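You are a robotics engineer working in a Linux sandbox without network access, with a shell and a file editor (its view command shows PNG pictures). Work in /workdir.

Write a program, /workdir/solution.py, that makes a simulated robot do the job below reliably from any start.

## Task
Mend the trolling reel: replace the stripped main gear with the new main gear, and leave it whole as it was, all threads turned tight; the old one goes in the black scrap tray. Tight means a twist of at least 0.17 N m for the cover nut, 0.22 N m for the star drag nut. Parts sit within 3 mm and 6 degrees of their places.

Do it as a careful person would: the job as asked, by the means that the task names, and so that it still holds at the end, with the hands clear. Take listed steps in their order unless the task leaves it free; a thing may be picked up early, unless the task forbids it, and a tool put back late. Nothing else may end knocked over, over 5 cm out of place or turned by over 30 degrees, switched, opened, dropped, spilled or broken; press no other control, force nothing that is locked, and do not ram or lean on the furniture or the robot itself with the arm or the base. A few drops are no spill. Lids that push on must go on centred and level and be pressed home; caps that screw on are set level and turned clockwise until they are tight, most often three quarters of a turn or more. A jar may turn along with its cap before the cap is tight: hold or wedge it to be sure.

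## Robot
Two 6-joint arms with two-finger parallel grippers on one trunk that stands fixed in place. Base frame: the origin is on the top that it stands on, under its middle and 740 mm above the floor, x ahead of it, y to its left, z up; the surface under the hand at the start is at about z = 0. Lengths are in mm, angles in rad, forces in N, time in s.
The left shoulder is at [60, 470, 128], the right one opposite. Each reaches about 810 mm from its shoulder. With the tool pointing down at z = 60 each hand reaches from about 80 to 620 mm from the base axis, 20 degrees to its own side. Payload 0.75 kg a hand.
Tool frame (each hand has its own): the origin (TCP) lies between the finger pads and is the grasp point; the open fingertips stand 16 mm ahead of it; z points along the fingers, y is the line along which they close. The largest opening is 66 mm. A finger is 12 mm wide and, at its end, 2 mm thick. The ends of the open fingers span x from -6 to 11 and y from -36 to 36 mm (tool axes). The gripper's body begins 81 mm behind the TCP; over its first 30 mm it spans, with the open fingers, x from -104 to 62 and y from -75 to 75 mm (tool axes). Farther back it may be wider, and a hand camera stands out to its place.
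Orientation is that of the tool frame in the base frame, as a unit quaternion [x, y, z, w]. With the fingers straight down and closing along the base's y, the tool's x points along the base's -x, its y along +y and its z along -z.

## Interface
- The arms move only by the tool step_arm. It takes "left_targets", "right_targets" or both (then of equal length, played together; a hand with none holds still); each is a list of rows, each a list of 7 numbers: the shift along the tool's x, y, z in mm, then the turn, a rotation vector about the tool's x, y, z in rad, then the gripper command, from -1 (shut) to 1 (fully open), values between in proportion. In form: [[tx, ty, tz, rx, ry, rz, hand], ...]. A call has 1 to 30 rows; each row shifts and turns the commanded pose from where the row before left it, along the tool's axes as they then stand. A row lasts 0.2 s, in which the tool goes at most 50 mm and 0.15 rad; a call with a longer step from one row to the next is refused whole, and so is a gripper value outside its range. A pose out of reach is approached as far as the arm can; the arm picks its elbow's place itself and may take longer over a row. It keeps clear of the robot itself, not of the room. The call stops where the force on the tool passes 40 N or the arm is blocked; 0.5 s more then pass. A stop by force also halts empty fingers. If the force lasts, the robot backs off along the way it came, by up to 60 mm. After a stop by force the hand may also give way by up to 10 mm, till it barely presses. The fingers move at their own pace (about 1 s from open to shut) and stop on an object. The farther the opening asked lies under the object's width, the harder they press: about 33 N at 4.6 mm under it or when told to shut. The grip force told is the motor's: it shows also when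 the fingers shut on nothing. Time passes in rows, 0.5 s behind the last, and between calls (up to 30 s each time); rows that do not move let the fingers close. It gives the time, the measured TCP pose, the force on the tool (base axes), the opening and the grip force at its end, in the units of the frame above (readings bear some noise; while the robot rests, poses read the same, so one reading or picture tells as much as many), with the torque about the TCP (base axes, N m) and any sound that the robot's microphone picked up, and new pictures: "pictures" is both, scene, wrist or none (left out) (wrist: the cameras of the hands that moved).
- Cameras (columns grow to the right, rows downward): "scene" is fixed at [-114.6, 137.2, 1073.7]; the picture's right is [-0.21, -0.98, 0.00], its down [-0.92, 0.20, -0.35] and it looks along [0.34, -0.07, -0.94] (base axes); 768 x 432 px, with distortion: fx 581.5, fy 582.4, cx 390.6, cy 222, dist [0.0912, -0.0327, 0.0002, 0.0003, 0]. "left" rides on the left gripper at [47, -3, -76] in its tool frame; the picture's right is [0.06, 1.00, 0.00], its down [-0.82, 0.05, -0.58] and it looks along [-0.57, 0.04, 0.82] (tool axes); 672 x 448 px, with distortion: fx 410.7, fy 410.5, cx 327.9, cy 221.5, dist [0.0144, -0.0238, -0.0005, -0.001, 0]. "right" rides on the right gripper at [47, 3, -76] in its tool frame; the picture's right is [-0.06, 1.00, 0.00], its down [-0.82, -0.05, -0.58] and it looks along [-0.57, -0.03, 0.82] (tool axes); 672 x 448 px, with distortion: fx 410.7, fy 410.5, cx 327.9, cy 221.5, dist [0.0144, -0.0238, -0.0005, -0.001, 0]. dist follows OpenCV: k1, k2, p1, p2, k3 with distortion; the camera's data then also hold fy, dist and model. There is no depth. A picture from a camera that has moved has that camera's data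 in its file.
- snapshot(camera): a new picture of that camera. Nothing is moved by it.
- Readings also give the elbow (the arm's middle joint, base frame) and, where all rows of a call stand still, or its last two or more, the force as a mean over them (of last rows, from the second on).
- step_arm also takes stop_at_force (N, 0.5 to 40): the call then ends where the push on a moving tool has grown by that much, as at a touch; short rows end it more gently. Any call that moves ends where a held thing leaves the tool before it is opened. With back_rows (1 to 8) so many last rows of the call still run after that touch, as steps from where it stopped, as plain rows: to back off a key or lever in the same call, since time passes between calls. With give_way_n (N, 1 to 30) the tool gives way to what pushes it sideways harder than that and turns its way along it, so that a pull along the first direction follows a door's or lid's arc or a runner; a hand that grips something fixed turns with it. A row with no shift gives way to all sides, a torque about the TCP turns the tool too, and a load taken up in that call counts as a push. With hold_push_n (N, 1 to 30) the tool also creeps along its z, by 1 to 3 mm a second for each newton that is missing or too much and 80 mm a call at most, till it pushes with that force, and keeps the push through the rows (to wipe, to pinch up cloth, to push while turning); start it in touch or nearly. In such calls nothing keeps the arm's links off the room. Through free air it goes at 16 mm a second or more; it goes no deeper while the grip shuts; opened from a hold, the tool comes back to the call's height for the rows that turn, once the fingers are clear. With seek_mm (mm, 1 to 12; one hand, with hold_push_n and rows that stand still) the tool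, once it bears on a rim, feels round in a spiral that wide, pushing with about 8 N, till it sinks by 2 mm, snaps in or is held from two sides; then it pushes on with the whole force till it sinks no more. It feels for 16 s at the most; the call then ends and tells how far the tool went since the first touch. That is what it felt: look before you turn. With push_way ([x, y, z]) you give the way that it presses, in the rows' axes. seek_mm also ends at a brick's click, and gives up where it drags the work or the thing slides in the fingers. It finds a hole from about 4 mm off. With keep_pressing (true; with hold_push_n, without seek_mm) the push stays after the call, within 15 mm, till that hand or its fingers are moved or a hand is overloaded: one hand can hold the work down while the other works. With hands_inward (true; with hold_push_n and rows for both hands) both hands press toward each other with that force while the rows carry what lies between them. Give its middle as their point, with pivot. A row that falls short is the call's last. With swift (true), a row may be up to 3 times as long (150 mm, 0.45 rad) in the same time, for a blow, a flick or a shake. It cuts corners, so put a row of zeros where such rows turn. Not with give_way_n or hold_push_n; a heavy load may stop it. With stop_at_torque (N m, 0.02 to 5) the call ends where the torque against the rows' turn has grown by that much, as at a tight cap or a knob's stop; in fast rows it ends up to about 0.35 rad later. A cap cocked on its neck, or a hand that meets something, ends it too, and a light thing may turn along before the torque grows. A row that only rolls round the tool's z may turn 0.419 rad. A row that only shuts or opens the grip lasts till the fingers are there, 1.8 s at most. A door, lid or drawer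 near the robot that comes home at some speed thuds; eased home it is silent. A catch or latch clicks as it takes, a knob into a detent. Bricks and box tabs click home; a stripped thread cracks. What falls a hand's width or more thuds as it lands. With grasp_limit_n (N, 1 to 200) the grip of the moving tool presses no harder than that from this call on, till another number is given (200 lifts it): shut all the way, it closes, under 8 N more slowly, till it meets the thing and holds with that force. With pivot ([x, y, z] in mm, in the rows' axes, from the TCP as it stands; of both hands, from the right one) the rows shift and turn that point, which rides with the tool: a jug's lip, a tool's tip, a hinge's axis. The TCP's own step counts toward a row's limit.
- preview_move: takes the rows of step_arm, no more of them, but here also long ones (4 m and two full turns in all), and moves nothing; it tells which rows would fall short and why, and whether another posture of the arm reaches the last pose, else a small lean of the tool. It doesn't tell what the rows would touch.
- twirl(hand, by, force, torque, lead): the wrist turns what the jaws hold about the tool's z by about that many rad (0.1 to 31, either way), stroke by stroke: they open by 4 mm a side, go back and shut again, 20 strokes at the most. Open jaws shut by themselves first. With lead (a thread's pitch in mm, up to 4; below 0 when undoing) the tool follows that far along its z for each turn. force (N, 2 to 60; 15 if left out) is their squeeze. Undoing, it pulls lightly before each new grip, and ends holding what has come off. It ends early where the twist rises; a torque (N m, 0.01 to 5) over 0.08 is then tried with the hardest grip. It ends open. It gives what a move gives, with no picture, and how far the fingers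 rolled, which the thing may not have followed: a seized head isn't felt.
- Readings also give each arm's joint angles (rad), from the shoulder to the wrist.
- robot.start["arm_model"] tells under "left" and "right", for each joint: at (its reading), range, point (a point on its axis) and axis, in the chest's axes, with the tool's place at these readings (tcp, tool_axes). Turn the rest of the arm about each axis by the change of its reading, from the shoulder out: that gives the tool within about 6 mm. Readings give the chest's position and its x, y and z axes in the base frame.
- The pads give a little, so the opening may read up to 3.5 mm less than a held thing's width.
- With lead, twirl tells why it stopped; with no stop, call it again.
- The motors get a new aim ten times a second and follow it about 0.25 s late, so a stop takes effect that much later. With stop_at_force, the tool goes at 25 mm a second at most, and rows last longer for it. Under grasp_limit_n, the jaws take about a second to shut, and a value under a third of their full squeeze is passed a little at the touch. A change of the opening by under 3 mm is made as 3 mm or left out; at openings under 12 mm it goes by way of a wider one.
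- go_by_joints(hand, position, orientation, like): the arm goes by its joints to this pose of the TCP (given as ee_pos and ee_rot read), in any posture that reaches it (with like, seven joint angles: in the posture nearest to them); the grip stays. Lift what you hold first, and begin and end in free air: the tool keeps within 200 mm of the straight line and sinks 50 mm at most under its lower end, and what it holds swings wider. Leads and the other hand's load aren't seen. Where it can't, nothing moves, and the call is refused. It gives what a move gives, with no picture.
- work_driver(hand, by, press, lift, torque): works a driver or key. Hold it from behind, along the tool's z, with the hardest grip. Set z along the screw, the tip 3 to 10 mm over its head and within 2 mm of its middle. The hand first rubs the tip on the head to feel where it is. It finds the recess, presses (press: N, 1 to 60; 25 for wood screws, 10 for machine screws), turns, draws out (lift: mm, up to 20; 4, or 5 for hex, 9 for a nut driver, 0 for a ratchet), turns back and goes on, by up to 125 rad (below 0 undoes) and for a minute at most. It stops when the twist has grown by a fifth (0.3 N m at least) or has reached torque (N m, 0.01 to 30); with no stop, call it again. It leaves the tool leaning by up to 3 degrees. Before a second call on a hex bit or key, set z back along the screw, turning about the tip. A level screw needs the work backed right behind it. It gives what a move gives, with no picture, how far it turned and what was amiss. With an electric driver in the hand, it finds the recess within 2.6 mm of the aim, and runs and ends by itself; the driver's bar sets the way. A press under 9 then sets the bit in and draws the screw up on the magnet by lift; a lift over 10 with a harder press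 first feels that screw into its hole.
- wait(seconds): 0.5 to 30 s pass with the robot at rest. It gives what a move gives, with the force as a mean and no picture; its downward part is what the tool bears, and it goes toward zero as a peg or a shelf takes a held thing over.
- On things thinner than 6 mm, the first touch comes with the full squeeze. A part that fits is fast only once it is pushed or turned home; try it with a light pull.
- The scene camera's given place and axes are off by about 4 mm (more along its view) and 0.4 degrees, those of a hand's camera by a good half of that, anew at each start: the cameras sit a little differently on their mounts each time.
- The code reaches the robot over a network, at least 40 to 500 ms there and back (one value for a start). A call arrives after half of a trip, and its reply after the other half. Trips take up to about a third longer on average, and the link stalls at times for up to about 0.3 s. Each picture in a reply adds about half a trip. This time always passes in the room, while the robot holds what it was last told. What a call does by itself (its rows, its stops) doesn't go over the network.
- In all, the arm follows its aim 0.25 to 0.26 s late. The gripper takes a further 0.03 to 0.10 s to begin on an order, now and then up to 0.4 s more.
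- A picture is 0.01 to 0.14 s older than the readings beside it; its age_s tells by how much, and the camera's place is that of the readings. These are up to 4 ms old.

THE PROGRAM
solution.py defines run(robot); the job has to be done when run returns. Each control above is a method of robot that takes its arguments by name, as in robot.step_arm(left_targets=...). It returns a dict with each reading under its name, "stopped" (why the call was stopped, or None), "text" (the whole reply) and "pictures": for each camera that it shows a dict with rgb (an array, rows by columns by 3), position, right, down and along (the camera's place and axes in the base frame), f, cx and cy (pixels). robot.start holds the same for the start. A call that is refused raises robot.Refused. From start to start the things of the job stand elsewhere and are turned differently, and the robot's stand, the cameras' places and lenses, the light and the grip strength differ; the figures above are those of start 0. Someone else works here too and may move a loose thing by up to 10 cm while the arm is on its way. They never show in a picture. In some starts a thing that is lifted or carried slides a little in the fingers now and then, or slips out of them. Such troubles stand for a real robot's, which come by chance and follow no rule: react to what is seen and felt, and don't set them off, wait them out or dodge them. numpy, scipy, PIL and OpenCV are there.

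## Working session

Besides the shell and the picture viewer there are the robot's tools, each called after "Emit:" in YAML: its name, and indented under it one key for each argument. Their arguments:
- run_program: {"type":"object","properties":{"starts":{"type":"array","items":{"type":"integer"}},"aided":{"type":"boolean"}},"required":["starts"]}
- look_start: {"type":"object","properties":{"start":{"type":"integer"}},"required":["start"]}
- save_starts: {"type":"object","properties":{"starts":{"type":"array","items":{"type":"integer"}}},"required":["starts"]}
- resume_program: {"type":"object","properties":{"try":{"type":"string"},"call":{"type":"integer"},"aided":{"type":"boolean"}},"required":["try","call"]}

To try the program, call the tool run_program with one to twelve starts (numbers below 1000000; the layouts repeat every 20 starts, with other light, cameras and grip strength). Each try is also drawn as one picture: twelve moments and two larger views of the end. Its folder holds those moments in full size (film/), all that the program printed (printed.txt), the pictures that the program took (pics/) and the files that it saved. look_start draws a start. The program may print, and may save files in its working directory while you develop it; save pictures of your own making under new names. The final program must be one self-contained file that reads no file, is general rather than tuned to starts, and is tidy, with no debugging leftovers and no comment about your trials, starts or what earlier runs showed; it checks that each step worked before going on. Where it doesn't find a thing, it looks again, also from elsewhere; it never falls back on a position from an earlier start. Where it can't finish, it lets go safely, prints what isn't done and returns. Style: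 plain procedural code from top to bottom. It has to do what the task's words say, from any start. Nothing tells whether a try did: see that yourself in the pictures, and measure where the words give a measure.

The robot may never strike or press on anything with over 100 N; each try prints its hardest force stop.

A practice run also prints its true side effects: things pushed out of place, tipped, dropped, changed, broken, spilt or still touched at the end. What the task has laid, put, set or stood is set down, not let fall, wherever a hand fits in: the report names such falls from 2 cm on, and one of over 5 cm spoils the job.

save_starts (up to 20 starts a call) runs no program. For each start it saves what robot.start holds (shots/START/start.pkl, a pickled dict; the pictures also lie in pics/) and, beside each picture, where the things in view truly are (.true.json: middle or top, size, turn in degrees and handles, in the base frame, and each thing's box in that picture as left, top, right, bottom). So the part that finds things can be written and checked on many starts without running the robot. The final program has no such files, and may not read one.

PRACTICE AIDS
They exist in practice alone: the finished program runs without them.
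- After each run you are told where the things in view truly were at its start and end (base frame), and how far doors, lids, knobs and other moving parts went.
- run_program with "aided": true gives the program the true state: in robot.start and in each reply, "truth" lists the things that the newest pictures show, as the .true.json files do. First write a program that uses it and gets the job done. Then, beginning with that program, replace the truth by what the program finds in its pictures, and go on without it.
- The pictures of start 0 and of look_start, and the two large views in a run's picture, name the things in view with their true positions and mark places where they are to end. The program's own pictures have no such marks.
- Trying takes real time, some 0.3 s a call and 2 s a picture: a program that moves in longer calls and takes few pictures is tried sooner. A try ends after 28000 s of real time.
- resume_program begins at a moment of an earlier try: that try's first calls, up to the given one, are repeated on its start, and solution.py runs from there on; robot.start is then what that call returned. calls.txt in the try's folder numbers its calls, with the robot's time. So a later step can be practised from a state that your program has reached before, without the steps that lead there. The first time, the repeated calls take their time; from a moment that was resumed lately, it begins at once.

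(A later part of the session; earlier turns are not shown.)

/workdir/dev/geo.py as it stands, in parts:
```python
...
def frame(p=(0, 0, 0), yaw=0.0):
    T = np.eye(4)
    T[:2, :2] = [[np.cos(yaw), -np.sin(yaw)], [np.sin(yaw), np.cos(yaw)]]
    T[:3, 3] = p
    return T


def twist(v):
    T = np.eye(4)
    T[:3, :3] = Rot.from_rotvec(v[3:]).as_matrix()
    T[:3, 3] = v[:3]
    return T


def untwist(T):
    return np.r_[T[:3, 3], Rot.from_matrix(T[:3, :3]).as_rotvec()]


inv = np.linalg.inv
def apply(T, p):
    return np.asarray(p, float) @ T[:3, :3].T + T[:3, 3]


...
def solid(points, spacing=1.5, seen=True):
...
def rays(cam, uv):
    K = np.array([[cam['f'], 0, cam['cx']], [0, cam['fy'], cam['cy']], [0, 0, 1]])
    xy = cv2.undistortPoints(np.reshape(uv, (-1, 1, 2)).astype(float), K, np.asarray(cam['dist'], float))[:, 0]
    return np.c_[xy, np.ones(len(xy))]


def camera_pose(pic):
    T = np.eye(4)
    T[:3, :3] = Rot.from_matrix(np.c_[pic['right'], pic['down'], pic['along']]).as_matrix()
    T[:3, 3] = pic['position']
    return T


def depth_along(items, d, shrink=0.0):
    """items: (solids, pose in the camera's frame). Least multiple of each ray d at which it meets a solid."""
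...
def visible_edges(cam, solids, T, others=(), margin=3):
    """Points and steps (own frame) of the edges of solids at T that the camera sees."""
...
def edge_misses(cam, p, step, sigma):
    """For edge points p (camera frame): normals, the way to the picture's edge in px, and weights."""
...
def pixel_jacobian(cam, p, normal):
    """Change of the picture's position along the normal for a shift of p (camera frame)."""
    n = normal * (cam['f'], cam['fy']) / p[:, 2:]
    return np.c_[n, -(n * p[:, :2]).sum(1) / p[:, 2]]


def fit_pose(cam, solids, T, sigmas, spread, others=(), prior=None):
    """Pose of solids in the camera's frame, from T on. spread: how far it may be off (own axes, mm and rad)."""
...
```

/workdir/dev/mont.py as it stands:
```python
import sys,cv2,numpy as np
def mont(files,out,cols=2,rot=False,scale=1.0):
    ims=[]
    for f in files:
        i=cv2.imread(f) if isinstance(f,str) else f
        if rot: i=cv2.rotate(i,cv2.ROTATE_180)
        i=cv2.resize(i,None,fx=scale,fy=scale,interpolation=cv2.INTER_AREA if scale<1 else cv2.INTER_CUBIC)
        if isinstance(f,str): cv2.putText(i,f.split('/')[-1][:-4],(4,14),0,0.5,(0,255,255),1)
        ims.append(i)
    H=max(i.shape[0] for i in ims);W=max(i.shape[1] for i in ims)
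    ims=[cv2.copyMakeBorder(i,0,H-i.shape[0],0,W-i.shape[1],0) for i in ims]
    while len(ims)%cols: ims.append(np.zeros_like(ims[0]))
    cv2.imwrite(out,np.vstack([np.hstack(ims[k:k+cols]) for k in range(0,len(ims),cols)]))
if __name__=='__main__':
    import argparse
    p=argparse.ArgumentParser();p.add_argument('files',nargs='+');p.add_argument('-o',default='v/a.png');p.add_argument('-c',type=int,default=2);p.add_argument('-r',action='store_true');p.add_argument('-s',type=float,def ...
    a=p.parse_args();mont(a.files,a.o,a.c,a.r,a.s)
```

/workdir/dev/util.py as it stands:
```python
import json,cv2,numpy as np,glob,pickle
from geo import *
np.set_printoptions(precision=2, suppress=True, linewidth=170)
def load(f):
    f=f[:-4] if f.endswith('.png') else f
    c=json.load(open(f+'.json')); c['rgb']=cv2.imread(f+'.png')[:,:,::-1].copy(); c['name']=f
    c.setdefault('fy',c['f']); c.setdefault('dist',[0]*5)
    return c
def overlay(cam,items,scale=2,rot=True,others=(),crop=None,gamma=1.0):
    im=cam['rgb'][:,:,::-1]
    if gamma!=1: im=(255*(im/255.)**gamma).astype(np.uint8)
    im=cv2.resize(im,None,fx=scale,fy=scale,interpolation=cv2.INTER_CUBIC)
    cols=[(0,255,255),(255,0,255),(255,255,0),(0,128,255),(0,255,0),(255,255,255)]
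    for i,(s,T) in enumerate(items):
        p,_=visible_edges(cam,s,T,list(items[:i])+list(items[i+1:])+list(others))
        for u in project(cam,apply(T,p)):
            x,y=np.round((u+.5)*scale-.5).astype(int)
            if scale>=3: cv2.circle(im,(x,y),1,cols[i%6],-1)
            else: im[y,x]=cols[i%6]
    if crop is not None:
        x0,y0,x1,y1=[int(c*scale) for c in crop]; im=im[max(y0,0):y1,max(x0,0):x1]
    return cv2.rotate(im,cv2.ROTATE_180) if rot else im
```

View /workdir/v/a.png

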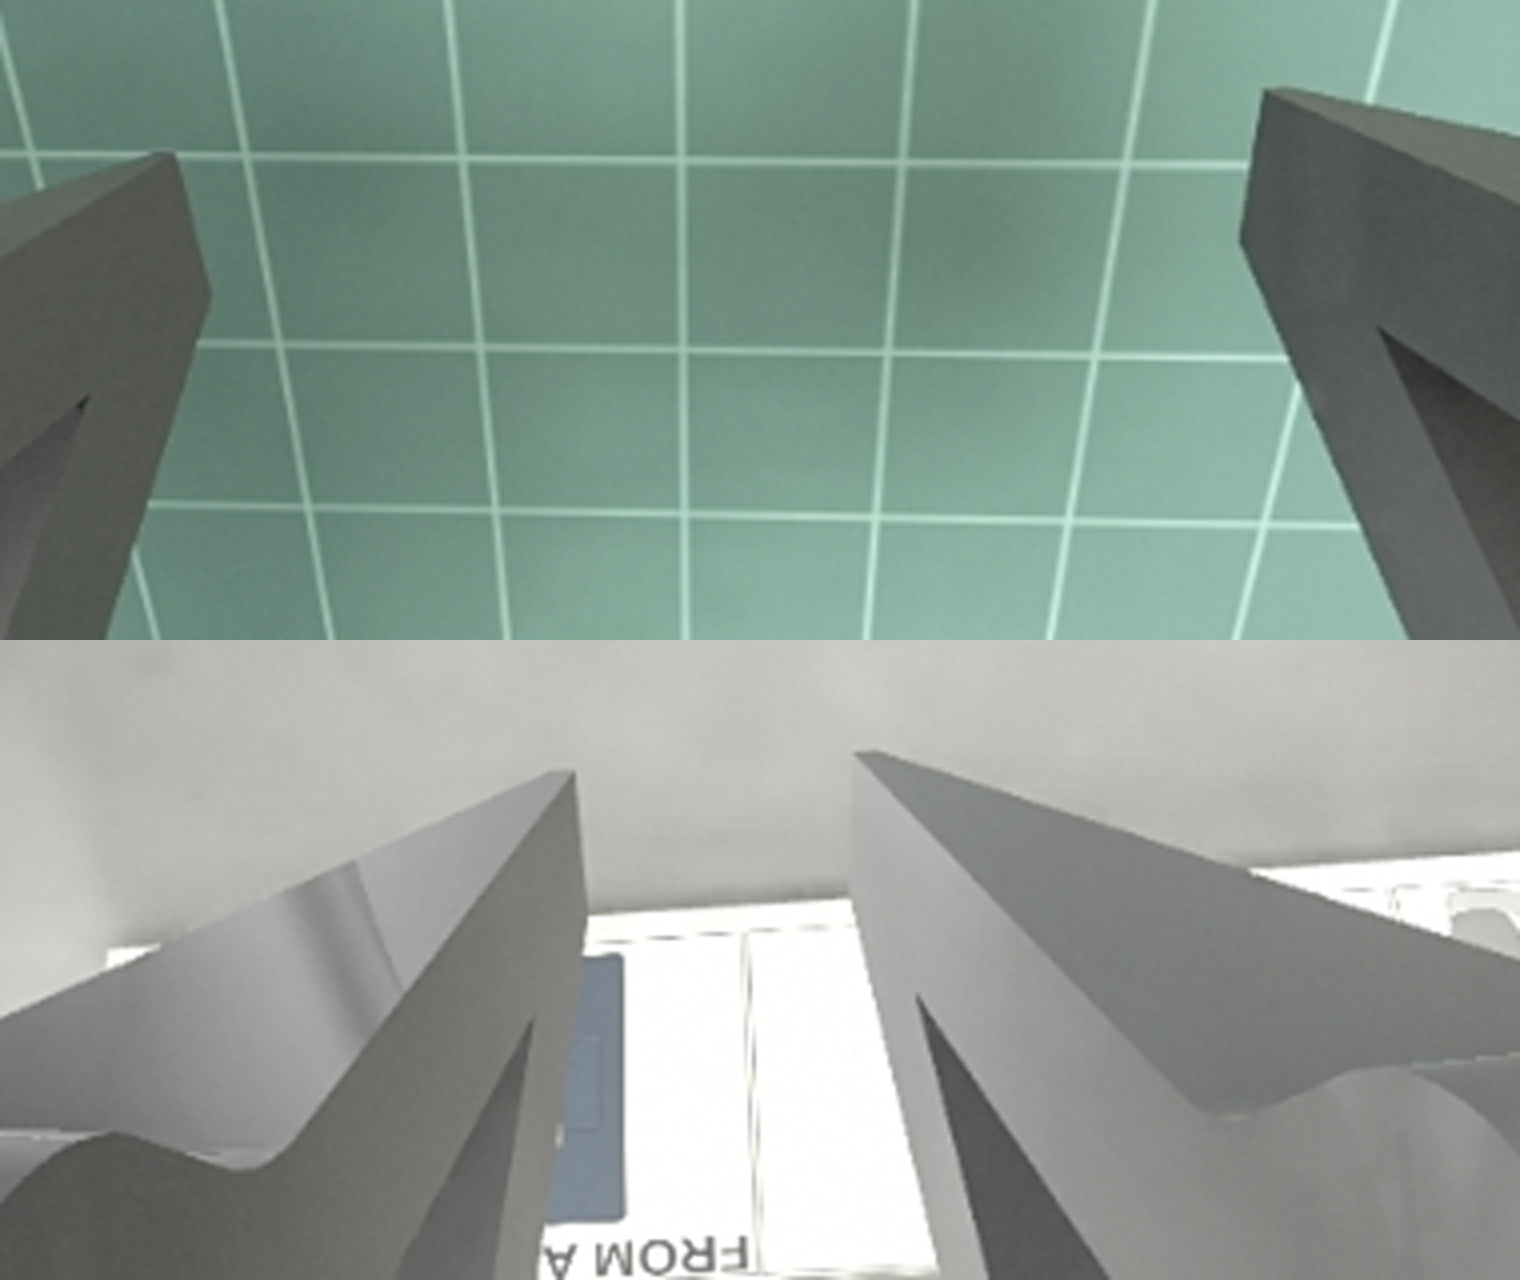

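```bash
cd /workdir/dev; cat >> util.py <<'EOF'
def pose(r,h):
    T=np.eye(4); T[:3,:3]=Rot.from_quat(r[h+'_ee_rot']).as_matrix(); T[:3,3]=r[h+'_ee_pos']; return T
def calib_run(d):
    log=pickle.load(open(d+'/log.pkl','rb'))
    files=sorted(f for f in glob.glob(d+'/pics/*.png') if not f.split('/')[-1].startswith('000'))
    skip={1,37,39,41,43,45,47,49,51,53,55,56}
    idx=[i for i in range(1,len(log)) if i not in {1}|set(range(38,56,2))|{56}]
    assert len(idx)==len(files),(len(idx),len(files))
    out=[]
    for i,f in zip(idx,files):
        c=load(f); c['r']=log[i]; c['side']=log[i]['h']; c['tool']=pose(log[i],c['side']); c['w']=log[i][c['side']+'_grip_width']
        c['q']=np.array(log[i][c['side']+'_joint angles'])[[0,1,3,4,5,6]]
        out.append(c)
    return log,out
EOF
cat > t3.py <<'EOF'
from util import *
log,cs=calib_run('../runs/004_start0')
for c in cs[::4]: print(c['name'][-9:],c['w'],untwist(inv(c['tool'])@camera_pose(c)))
c=cs[35]; X=inv(c['tool'])@camera_pose(c)
def tri(uv1,w1,uv2,w2,sg):
    d=rays(c,[uv1,uv2])@X[:3,:3].T; o=X[:3,3]
    A=np.c_[d[0],-d[1]]; b=np.array([0,sg*(w1-w2)/2,0]); t=np.linalg.lstsq(A,b,rcond=None)[0]
    return o+t[0]*d[0]-[0,sg*w1/2,0]
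print('A1',tri((203.3,137.8),65.9,(303.3,132.3),17.2,-1),'B1',tri((212.3,173),65.9,(306.5,169),17.2,-1),'C1',tri((182,198),65.9,(293,194),17.2,-1))
print('A2',tri((475.7,122),65.9,(373,127.7),17.2,1),'B2',tri((469.5,159.5),65.9,(372.2,164),17.2,1),'C2',tri((504,181),65.9,(388.7,188),17.2,1))
def line(p1,p2,w1,p3,p4,w2,sg):
    o=X[:3,3]; P=[]
    for a,b,w in((p1,p2,w1),(p3,p4,w2)):
        d=rays(c,[a,b])@X[:3,:3].T; n=np.cross(d[0],d[1]); n/=np.linalg.norm(n); P.append((n,n@(o-[0,sg*w/2,0])))
    for z in (17,0,-20,-40):
        print('  ',np.linalg.solve([P[0][0],P[1][0],[0,0,1]],[P[0][1],P[1][1],z]),end='')
    print()
print('inner');line((212.3,173),(127,447),65.9,(306.5,169),(284,447),17.2,-1); line((469.5,159.5),(584,447),65.9,(372.2,164),(428,447),17.2,1)
print('outer');line((198,137.8),(0,218),65.9,(298,132.3),(104,220),17.2,-1); line((481,122),(671,176),65.9,(379,127.3),(605,202),17.2,1)
print('front');line((203.3,137.8),(40,238),65.9,(303.3,132.3),(232,226),17.2,-1)
EOF
python3 t3.py
```

```text
002_right 65.9 [ 47.3    1.95 -76.05  -0.47  -0.49   1.57]
007_right 65.9 [ 47.24   3.34 -75.91  -0.47  -0.5    1.57]
013_right 65.9 [ 46.61   2.53 -75.88  -0.47  -0.5    1.57]
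019_right 65.9 [ 47.5    2.38 -76.07  -0.47  -0.5    1.58]
024_right 65.9 [ 47.     2.37 -75.74  -0.47  -0.5    1.57]
029_right 65.9 [ 47.5    2.85 -75.9   -0.47  -0.5    1.58]
035_right 65.9 [ 47.46   2.48 -76.1   -0.47  -0.5    1.57]
040_right 65.9 [ 47.56   2.93 -76.24  -0.47  -0.5    1.57]
046_right 65.9 [ 46.69   2.24 -76.2   -0.47  -0.5    1.58]
053_right 58.1 [ 46.89   2.59 -76.2   -0.47  -0.5    1.58]
063_right 25.0 [ 46.69   2.29 -76.19  -0.47  -0.5    1.58]
073_right 65.9 [ 46.59   2.14 -75.99  -0.47  -0.5    1.57]
/079_left 65.9 [ 47.49  -2.11 -75.27  -0.49  -0.46   1.46]
/084_left 65.9 [ 47.26  -2.11 -75.32  -0.49  -0.46   1.46]
A1 [ 8.11  2.77 17.23] B1 [-1.84  2.59 17.8 ] C1 [1.48 0.72 0.4 ]
A2 [ 8.11  2.35 17.42] B2 [-1.63  2.15 17.2 ] C2 [1.74 4.17 0.09]
inner
   [-1.92  2.62 17.  ]   [-5.79  2.09  0.  ]   [-10.34   1.47 -20.  ]   [-14.89   0.86 -40.  ]
   [-1.8   2.22 17.  ]   [-7.36  3.25  0.  ]   [-13.9    4.48 -20.  ]   [-20.43   5.7  -40.  ]
outer
   [ 8.28  1.56 17.  ]   [  6.47 -18.84   0.  ]   [  4.34 -42.84 -20.  ]   [  2.21 -66.84 -40.  ]
   [ 6.79  7.56 17.  ]   [ 4.68 28.17  0.  ]   [  2.2   52.41 -20.  ]   [ -0.29  76.65 -40.  ]
front
   [ 8.17  2.78 17.  ]   [11.21  0.89  0.  ]   [ 14.8   -1.33 -20.  ]   [ 18.38  -3.55 -40.  ]
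```

```bash
cd /workdir/dev; cat > bundle.py <<'EOF'
from util import *
from scipy.spatial import cKDTree
def bundle(model,P,free,views,poses,spread,sigmas,psd=3.0,verbose=True):
    """model(P)->dict name->solids. views: list of dict(cam, items=[(names,posekey,pre,post)], others=[(solids,T)]); item pose in cam = pre@poses[key]@post"""
    P=dict(P); P0=dict(P); keys=list(poses); prior={k:poses[k].copy() for k in keys}
    nf=len(free); N=nf+6*len(keys); ix={k:nf+6*i for i,k in enumerate(keys)}
    for sigma in sigmas:
        M=model(P); pert=[]
        for f in free:
            Q=dict(P); Q[f]+=0.004; pert.append(model(Q))
        disp={}
        for name in M:
            e=np.vstack([s['edges'] for s in M[name]]); D=np.zeros((len(e),nf,3))
            for j,Mp in enumerate(pert):
                e2=np.vstack([s['edges'] for s in Mp[name]])
                if e2.shape==e.shape and np.allclose(e2,e,atol=1e-9): continue
                d,i=cKDTree(e2[:,:3]).query(e[:,:3]); D[:,j]=np.where((d<0.05)[:,None],(e2[i,:3]-e[:,:3])/0.004,0)
            disp[name]=(cKDTree(e[:,:3]),D) if len(e) else None
        H=np.zeros((N,N)); b=np.zeros(N); scores=[]; sq=[]
        for v in views:
            cam=v['cam']; its=[(n,k,pre@poses[k]@post,post) for names,k,pre,post in v['items'] for n in names]
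            ws=ss=0
            for i,(n,k,T,post) in enumerate(its):
                if disp[n] is None: continue
                oth=[(M[a],Tb) for j,(a,_,Tb,_) in enumerate(its) if j!=i]+list(v.get('others',()))
                own,step=visible_edges(cam,M[n],T,oth)
                if len(own)<2: continue
                p=apply(T,own); uv,normal,miss,w,share=edge_misses(cam,p,step@T[:3,:3].T,sigma)
                g=pixel_jacobian(cam,p,normal)@T[:3,:3]
                Jd=np.einsum('ijk,ik->ij',disp[n][1][disp[n][0].query(own)[1]],g)
                g2=g@post[:3,:3].T; J=np.c_[Jd,g2,np.cross(apply(post,own),g2)]
                cols=np.r_[np.arange(nf),ix[k]+np.arange(6)]; Jw=J.T*(w/max(sigma,1.)**2)
                H[np.ix_(cols,cols)]+=Jw@J; b[cols]+=Jw@miss; ws+=w.sum(); ss+=share.sum(); sq.append(((w*miss**2).sum(),w.sum()))
            v['score']=ws/(ss+1e-9); scores.append(v['score'])
        for j,f in enumerate(free): H[j,j]+=1/psd**2; b[j]-=(P[f]-P0[f])/psd**2
        for k in keys:
            s=1/np.square(spread(k) if callable(spread) else spread); i=ix[k]; H[i:i+6,i:i+6]+=np.diag(s); b[i:i+6]-=s*untwist(inv(prior[k])@poses[k])
        x=np.linalg.solve(H,b)
        for j,f in enumerate(free): P[f]+=x[j]
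        for k in keys: poses[k]=poses[k]@twist(x[ix[k]:ix[k]+6])
        sq=np.sum(sq,0)
        if verbose: print(sigma,'score %.3f min %.2f rms %.2f'%(np.mean(scores),np.min(scores),np.sqrt(sq[0]/sq[1])),flush=True)
    sd=np.sqrt(np.diag(np.linalg.inv(H)))
    if verbose: print(', '.join(f'{f}={P[f]:.2f}({sd[j]:.2f})' for j,f in enumerate(free)))
    return P
EOF
cat > t4.py <<'EOF'
from bundle import *
from mont import mont
def model(P):
    out={}
    for name,s in (('a',1),('b',-1)):
        pts=[(P['xa'],0,P['zt']),(P['xb'],0,P['zt']),(P['xa'],s*P['th'],P['zt']),(P['xb'],s*P['th'],P['zt']),
             (P['xa2'],0,-12),(P['xb2'],0,-12),(P['xo'],s*P['so'],-12),(P['xb2'],s*P['so'],-12)]
        S=solid(pts,spacing=1.0); e=S['edges']; S['edges']=e[(e[:,2]>-11)&((e[:,2]>16)|(np.abs(e[:,5])>.2))]
        out[name]=[S]
    return out
P=dict(xa=8.1,xb=-1.8,zt=17.3,th=1.3,xa2=16,xb2=-9.8,xo=16,so=12)
views=[];poses={}
for st in (0,5,9,14):
    log,cs=calib_run(f'../runs/004_start{st}')
    for side in ('right','left'):
        X=np.mean([untwist(inv(c['tool'])@camera_pose(c)) for c in cs if c['side']==side],0); print(st,side,X)
        poses[st,side]=np.eye(4)
        for c in [c for i,c in enumerate(cs) if c['side']==side and (i>22 and i!=43)]:
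            Xi=inv(twist(X)); w=c['w']
            views.append(dict(cam=c,items=[(['a'],(st,side),Xi,frame((0,w/2,0))),(['b'],(st,side),Xi,frame((0,-w/2,0)))]))
sp=[3,3,3,.004,.004,.004]
bundle(model,P,[],views,poses,sp,[12,10,8,6,4,3])
P=bundle(model,P,list(P),views,poses,sp,[8,6,6,4,4,3,3,2,2,1.5,1,1,1],psd=5)
for k in poses: print(k,untwist(poses[k])*[1,1,1,57,57,57])
M=model(P)
mont([overlay(v['cam'],[(M[n[0]],pre@poses[k]@post) for n,k,pre,post in v['items']],2,False,crop=(100,100,600,300),gamma=.6) for v in [views[i] for i in (2,16,18,22)]],'../v/a.png',1)
EOF
python3 t4.py
```

```text
0 right [ 47.12   2.52 -76.08  -0.47  -0.5    1.57]
0 left [ 47.5   -2.33 -75.28  -0.49  -0.46   1.46]
5 right [ 46.79   3.1  -76.08  -0.47  -0.5    1.57]
5 left [ 46.69  -3.32 -75.4   -0.49  -0.46   1.46]
9 right [ 47.38   2.91 -76.19  -0.47  -0.5    1.57]
9 left [ 46.79  -2.22 -75.24  -0.49  -0.46   1.46]
14 right [ 46.77   2.69 -76.05  -0.47  -0.5    1.57]
14 left [ 47.47  -3.18 -75.36  -0.49  -0.46   1.46]
12 score 0.821 min 0.66 rms 7.41
10 score 0.862 min 0.81 rms 4.26
8 score 0.859 min 0.80 rms 3.19
6 score 0.845 min 0.77 rms 2.71
4 score 0.815 min 0.70 rms 2.37
3 score 0.785 min 0.65 rms 2.09

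8 score 0.859 min 0.80 rms 2.91
6 score 0.819 min 0.73 rms 2.85
6 score 0.846 min 0.77 rms 1.54
4 score 0.807 min 0.70 rms 1.98
4 score 0.829 min 0.75 rms 1.18
3 score 0.782 min 0.63 rms 1.81
3 score 0.813 min 0.70 rms 0.93
2 score 0.777 min 0.58 rms 1.05
2 score 0.801 min 0.64 rms 0.63
1.5 score 0.789 min 0.59 rms 0.53
1 score 0.774 min 0.54 rms 0.40
1 score 0.775 min 0.53 rms 0.36
1 score 0.775 min 0.52 rms 0.36
xa=7.44(0.96), xb=-2.61(0.96), zt=18.62(0.99), th=1.44(0.04), xa2=15.64(0.99), xb2=-6.94(0.97), xo=14.37(0.98), so=14.65(0.46)
(0, 'right') [ 0.11  2.55 -0.26 -0.03  1.51 -0.07]
(0, 'left') [ 1.64 -0.16 -2.54 -0.18  1.58 -0.22]
(5, 'right') [0.61 2.14 1.1  0.24 1.55 0.03]
(5, 'left') [-0.75 -0.11 -0.92 -0.47  1.46  0.22]
(9, 'right') [-0.26  1.26 -4.53  0.32  1.3   0.1 ]
(9, 'left') [ 1.1  -0.91 -2.25  0.01  1.17 -0.15]
(14, 'right') [-2.72  3.44 -0.91  0.14  1.25 -0.1 ]
(14, 'left') [ 1.01 -0.99 -4.83 -0.08  1.16 -0.12]
```

View /workdir/v/a.png

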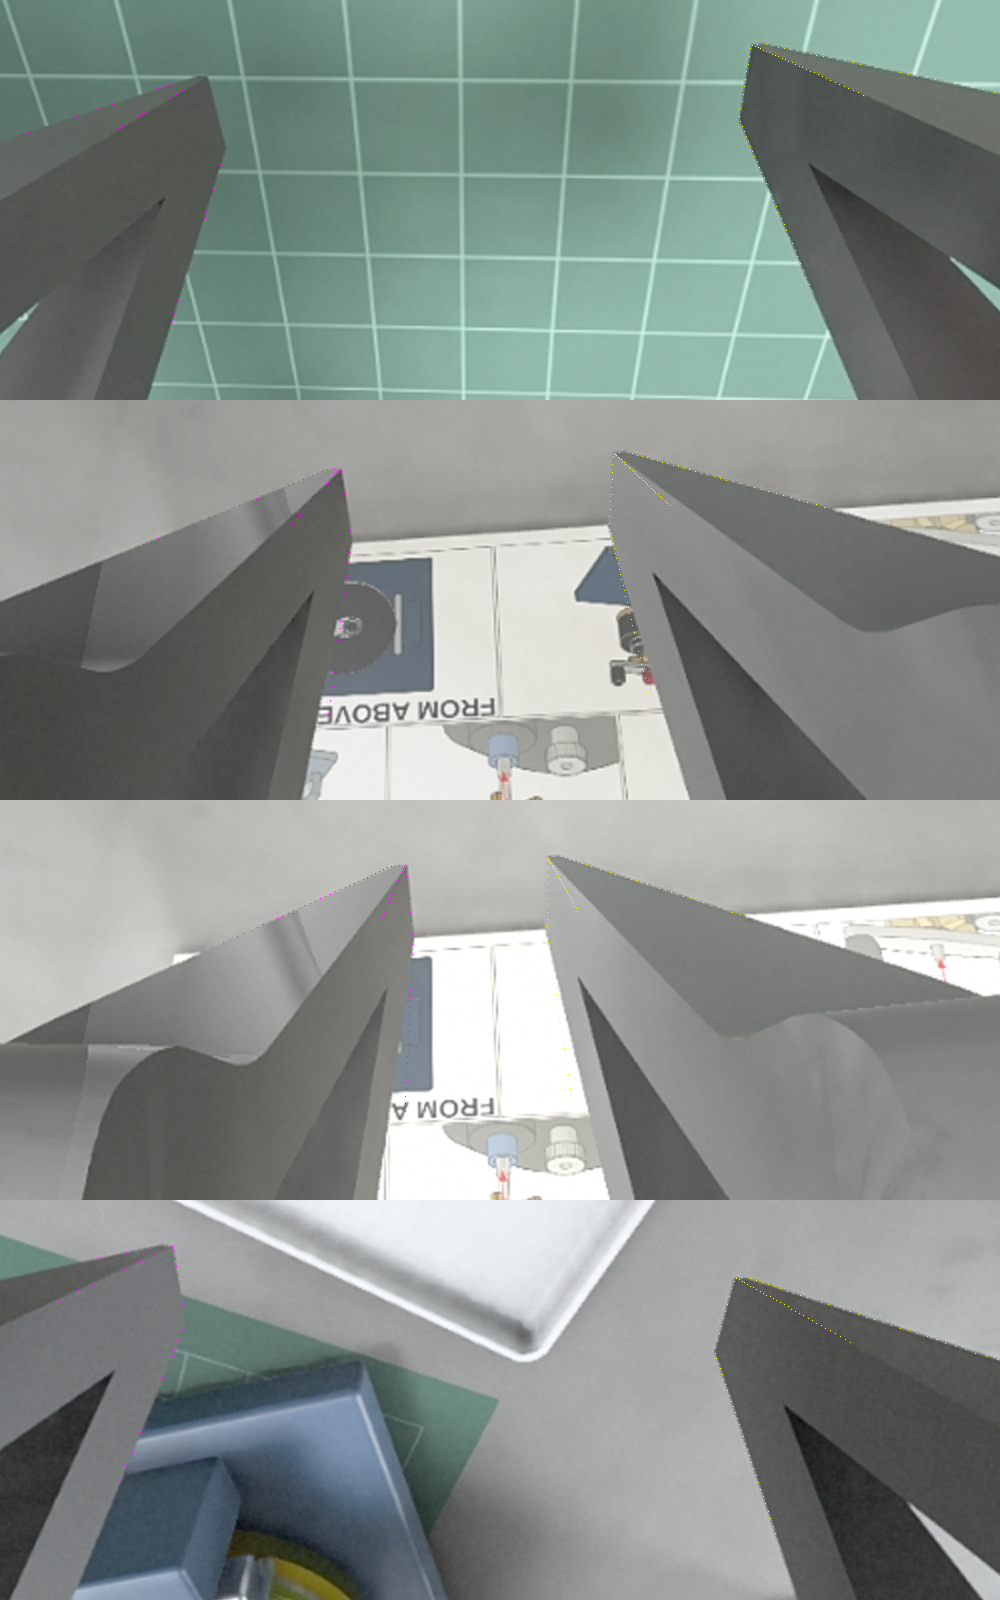

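```bash
cd /workdir/dev; cat > t4.py <<'EOF'
from bundle import *
from mont import mont
def model(P):
    out={}
    for name,s in (('a',1),('b',-1)):
        pts=[(P['xa'],0,P['zt']),(P['xb'],0,P['zt']),(P['xa'],s*P['th'],P['zt']),(P['xb'],s*P['th'],P['zt']),
             (P['xa2'],s*P['si'],-12),(P['xb2'],s*P['si'],-12),(P['xo'],s*P['so'],-12),(P['xb2']+2,s*P['so'],-12)]
        S=solid(np.array(pts)+(0,s*P['s0'],0),spacing=1.0); e=S['edges']; S['edges']=e[(e[:,2]>-11)]
        e=S['edges']; S['edges']=e[~((e[:,0]>7)&(e[:,2]<15)&(np.abs(e[:,4])<0.2*np.abs(e[:,5])))]
        out[name]=[S]
    return out
P=dict(xa=8.1,xb=-1.8,zt=17.3,th=1.3,xa2=14,xb2=-9.8,xo=12,so=19,si=1.5,s0=0)
views=[];poses={}
for st in range(20):
  d=pickle.load(open(f'../shots/{st}/start.pkl','rb'))
  for side in ('right','left'):
    poses[st,side]=np.eye(4)
    if st in (0,5,9,14):
        log,cs=calib_run(f'../runs/004_start{st}')
        X=np.mean([untwist(inv(c['tool'])@camera_pose(c)) for c in cs if c['side']==side],0)
        cs=[c for i,c in enumerate(cs) if c['side']==side and (i>28 and i!=43)]
    else:
        c=d['pictures'][side]; c['w']=d[side+'_grip_width']; X=untwist(inv(pose(d,side))@camera_pose(c)); cs=[c]
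    for c in cs:
        Xi=inv(twist(X)); w=min(c['w'],65.5) if c['w']>65 else c['w']; w=65.9 if w>65 else w
        views.append(dict(cam=c,items=[(['a'],(st,side),Xi,frame((0,w/2,0))),(['b'],(st,side),Xi,frame((0,-w/2,0)))]))
sp=[2.5,2.5,2.5,.003,.003,.003]
bundle(model,P,[],views,poses,sp,[16,12,10,8,6,4])
P=bundle(model,P,[k for k in P if k!='xa2'],views,poses,sp,[8,6,6,4,4,3,3,2,2,1.5,1,1,1],psd=5)
for side in ('left','right'):
    a=np.array([untwist(poses[k])*[1,1,1,57,57,57] for k in poses if k[1]==side]); print(a); print(side,a.mean(0),a.std(0))
print(np.array([v['score'] for v in views]))
M=model(P)
mont([overlay(v['cam'],[(M[n[0]],pre@poses[k]@post) for n,k,pre,post in v['items']],2,False,crop=(100,100,600,300),gamma=.6) for v in [views[i] for i in (2,10,12,16)]],'../v/a.png',1)
EOF
python3 t4.py
```

```text
16 score 0.858 min 0.75 rms 7.29
12 score 0.871 min 0.81 rms 3.60
10 score 0.868 min 0.83 rms 2.56
8 score 0.861 min 0.81 rms 1.94
6 score 0.853 min 0.78 rms 1.46
4 score 0.845 min 0.77 rms 1.02

8 score 0.861 min 0.81 rms 1.78
6 score 0.855 min 0.79 rms 1.08
6 score 0.855 min 0.80 rms 1.05
4 score 0.848 min 0.77 rms 0.74
4 score 0.849 min 0.76 rms 0.63
3 score 0.845 min 0.76 rms 0.48
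3 score 0.845 min 0.75 rms 0.44
2 score 0.841 min 0.74 rms 0.33
2 score 0.843 min 0.74 rms 0.29
1.5 score 0.840 min 0.73 rms 0.26
1 score 0.836 min 0.74 rms 0.22
1 score 0.836 min 0.73 rms 0.21
1 score 0.836 min 0.73 rms 0.21
xa=7.92(0.39), xb=-2.07(0.39), zt=16.35(0.40), th=1.57(0.05), xb2=-12.42(0.42), xo=13.42(0.40), so=14.19(0.23), si=2.85(0.06), s0=-0.10(0.02)
[[ 1.73  0.07 -0.72  0.27  0.    0.01]
 [-0.06  0.73 -2.4   0.08 -0.2   0.06]
 [ 1.82  0.45  1.54 -0.02 -0.07  0.07]
 [ 0.29 -1.   -0.42 -0.01 -0.14  0.12]
 [ 4.36 -0.4  -2.55 -0.02 -0.13  0.16]
 [-0.55  0.19  0.63  0.12 -0.08  0.53]
 [-1.11 -0.91 -1.62  0.11 -0.18  0.03]
 [-0.03 -2.17  0.55 -0.04 -0.11  0.2 ]
 [ 3.79 -0.65 -0.9  -0.01 -0.12  0.21]
 [ 1.19 -0.77 -0.46  0.28 -0.44 -0.02]
 [ 0.93  0.6   0.57  0.1   0.02 -0.16]
 [-2.67 -1.8  -0.95 -0.04 -0.25  0.18]
 [ 2.19 -0.62  0.58  0.04 -0.1   0.16]
 [-0.98  1.53  2.58  0.18 -0.06 -0.19]
 [ 1.16 -0.77 -3.17  0.36 -0.37  0.1 ]
 [ 3.19 -0.61 -2.4  -0.05 -0.19  0.1 ]
 [-1.86 -1.79 -0.91  0.06 -0.01 -0.03]
 [-0.73 -1.9   1.57  0.19 -0.04 -0.22]
 [ 3.32  2.02 -6.39  0.07 -0.23 -0.02]
 [ 1.6  -1.59 -1.75  0.03 -0.15 -0.08]]
left [ 0.88 -0.47 -0.83  0.09 -0.14  0.06] [1.87 1.11 1.96 0.12 0.11 0.16]
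[[ 0.14  2.47  1.69 -0.21 -0.06 -0.16]
 [ 1.2  -1.58 -3.56  0.06 -0.08 -0.17]
 [ 1.78 -0.11 -1.78  0.17 -0.14 -0.35]
 [ 1.54  1.19 -1.06 -0.09 -0.04 -0.06]
 [-0.21 -2.25 -0.94 -0.16 -0.19  0.11]
 [ 0.79  2.    2.7  -0.07 -0.1  -0.12]
 [ 1.72  1.14 -2.91 -0.02 -0.1  -0.14]
 [-1.41 -1.02 -0.86 -0.05 -0.04  0.04]
 [-1.61  3.59 -0.22 -0.14 -0.05 -0.05]
 [-0.25  1.09 -2.59 -0.01 -0.18 -0.08]
 [ 7.29 -0.8  -4.32 -0.09 -0.11 -0.15]
 [ 3.2   1.16 -0.3   0.   -0.07 -0.13]
 [ 0.84  0.68 -2.74  0.06 -0.14 -0.26]
 [-1.   -3.31 -1.27  0.04 -0.15  0.  ]
 [-2.71  3.41  1.05  0.09 -0.18 -0.14]
 [ 4.36 -1.34 -2.18 -0.08 -0.07 -0.04]
 [ 1.26  1.68  1.52  0.12 -0.05 -0.4 ]
 [ 3.91 -0.85 -6.5  -0.1  -0.29  0.01]
 [-2.04  0.13  3.68 -0.13 -0.08  0.11]
 [ 4.03 -0.04 -4.01  0.02 -0.1  -0.06]]
right [ 1.14  0.36 -1.23 -0.03 -0.11 -0.1 ] [2.43 1.78 2.46 0.1  0.06 0.13]
[0.86 0.85 0.86 0.86 0.86 0.8  0.85 0.84 0.81 0.77 0.73 0.75 0.78 0.82 0.85 0.83 0.84 0.85 0.82 0.84 0.84 0.84 0.84 0.82 0.85 0.84 0.85 0.79 0.86 0.83 0.83 0.81 0.85
 0.86 0.86 0.86 0.85 0.84 0.85 0.86 0.86 0.85 0.84 0.81 0.78 0.81 0.84 0.86 0.86 0.84 0.84 0.82 0.85 0.85 0.86 0.81 0.83 0.85 0.84 0.84 0.86 0.86 0.83 0.86 0.87 0.85
 0.82 0.83 0.83 0.84 0.81 0.8  0.79 0.81 0.82 0.86 0.85 0.86 0.86 0.84 0.82 0.83 0.86 0.82 0.86 0.86 0.79 0.85 0.87 0.86 0.87 0.85 0.81 0.82 0.86 0.86 0.8  0.83 0.83
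 0.82 0.84 0.85 0.83 0.81 0.79 0.79 0.84 0.84 0.86 0.82 0.86 0.83 0.85 0.86 0.81 0.83 0.85 0.85 0.84 0.83 0.82 0.85 0.85 0.85]
```

View /workdir/v/a.png

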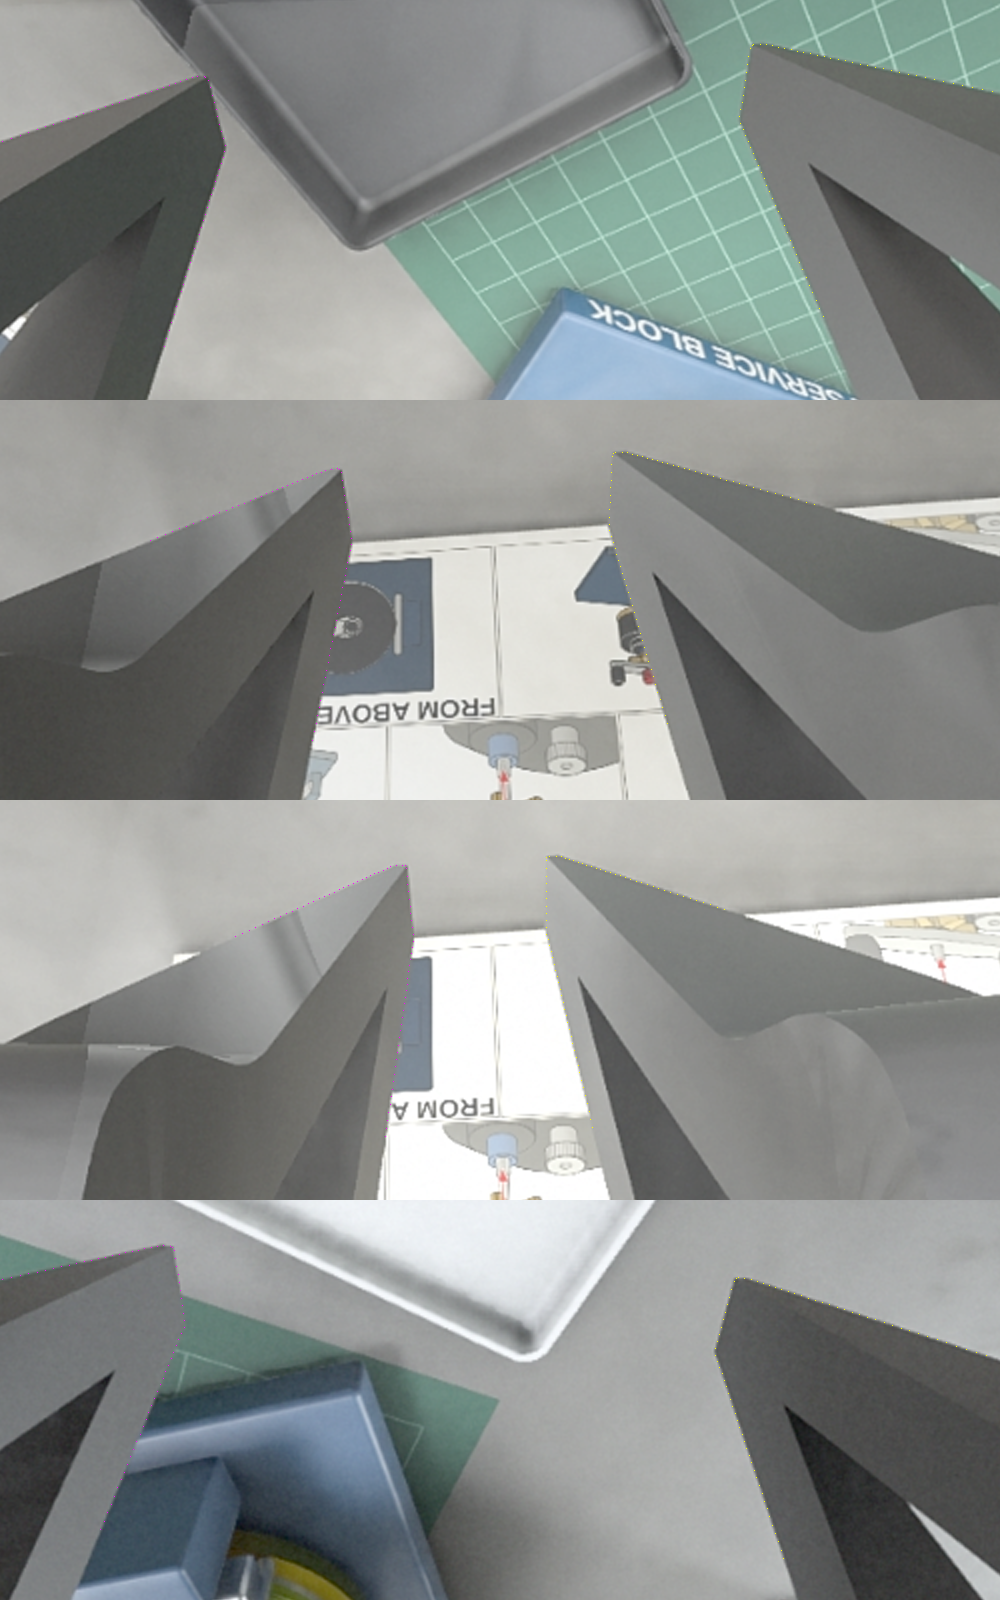

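```bash
cd /workdir/dev; cat > hand.py <<'EOF'
from geo import *

def finger(s):
    tip = [(x, s * y, 16.0) for x in (-1.7, 8.3) for y in (-0.1, 1.47)]
    edge = solid(tip + [(14.4, s * 2.75, -12.35), (-12.05, s * 2.75, -12.35), (13.8, s * 14.1, -12.35), (-10.0, s * 14.1, -12.35)], 1.0)
    e = edge['edges']
    edge['edges'] = e[(e[:, 2] > -11) & ~((e[:, 0] > 7) & (e[:, 2] < 15) & (np.abs(e[:, 4]) < 0.2 * np.abs(e[:, 5])))]
    blade = solid([(x, s * y, 16.6) for x in (-2.4, 9.0) for y in (-0.6, 2.2)]
                  + [(30, s * 6, -55), (-28, s * 6, -55), (24, s * 34, -55), (-24, s * 34, -55)], seen=False)
    root = solid([(x, s * y, z) for x, z in ((34, -51), (39, -58), (39, -72), (10, -72), (10, -51)) for y in (4, 27)], seen=False)
    return [edge], [blade, root]

FINGERS = {s: finger(s) for s in (1, -1)}

def finger_items(T, width):
    return [(FINGERS[s][1], T @ frame((0, s * width / 2, 0))) for s in (1, -1)]

def fingertips(width):
    out = []
    for s in (1, -1):
        piece = dict(FINGERS[s][0][0], planes=None)
        piece['edges'] = piece['edges'] + np.r_[0, s * width / 2, np.zeros(11)]
        out.append(piece)
    return out
EOF
cat > t5.py <<'EOF'
from bundle import *
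from hand import *
from mont import mont
import pickle
out={}
ims=[]
for st in (0,5,9,14):
    log,cs=calib_run(f'../runs/004_start{st}')
    for side in ('right','left'):
        sel=[c for c in cs if c['side']==side]
        X=twist(np.mean([untwist(inv(c['tool'])@camera_pose(c)) for c in sel],0))
        Ts=[]
        for c in (sel[23:29] if side=='right' else sel[:4]):
            T,sc,H=fit_pose(c,fingertips(65.9),inv(X),[16,12,10,8,6,4,3,2,1.5,1,1],[3,3,3,.003,.003,.003]); Ts.append(untwist(X@T))
        print(st,side,np.mean(Ts,0)*[1,1,1,57,57,57],np.std(Ts,0)*[1,1,1,57,57,57])
        out[st,side]=(X,inv(X)@twist(np.median(Ts,0)))
        if side=='right':
            for c in (sel[24],sel[38],sel[40]):
                v,u=np.mgrid[0:448:2,0:672:2]; d=depth_along(finger_items(out[st,side][1],c['w']),rays(c,np.c_[u.ravel(),v.ravel()])).reshape(u.shape)
                im=(255*(c['rgb'][::2,::2,::-1]/255.)**.6).astype(np.uint8); cv2.drawContours(im,cv2.findContours(np.isfinite(d).astype(np.uint8),cv2.RETR_LIST,1)[0],-1,(0,0,255),1); ims.append(im)
pickle.dump(out,open('handeye.pkl','wb'))
mont(ims,'../v/a.png',3,scale=1.3)
EOF
python3 t5.py
```

```text
0 right [-0.21  2.55  2.01 -0.03  0.   -0.04] [0.   0.01 0.01 0.   0.   0.01]
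0 left [ 1.34  0.02 -0.34  0.07  0.01 -0.07] [0.01 0.01 0.06 0.02 0.   0.01]
5 right [ 0.43  2.03  3.03  0.   -0.01 -0.05] [0.   0.   0.01 0.   0.01 0.  ]
5 left [-0.94  0.07  1.02 -0.12 -0.01  0.33] [0.01 0.01 0.03 0.   0.   0.  ]
9 right [-0.61  1.12 -2.2   0.   -0.03 -0.04] [0.   0.   0.03 0.   0.01 0.02]
9 left [ 0.82 -0.83 -0.11  0.09 -0.11 -0.1 ] [0.01 0.01 0.04 0.01 0.01 0.01]
14 right [-3.03  3.42  1.32  0.04 -0.03 -0.1 ] [0.01 0.02 0.03 0.   0.   0.01]
14 left [ 0.77 -0.85 -2.76  0.09 -0.09 -0.03] [0.02 0.02 0.09 0.   0.01 0.02]
```

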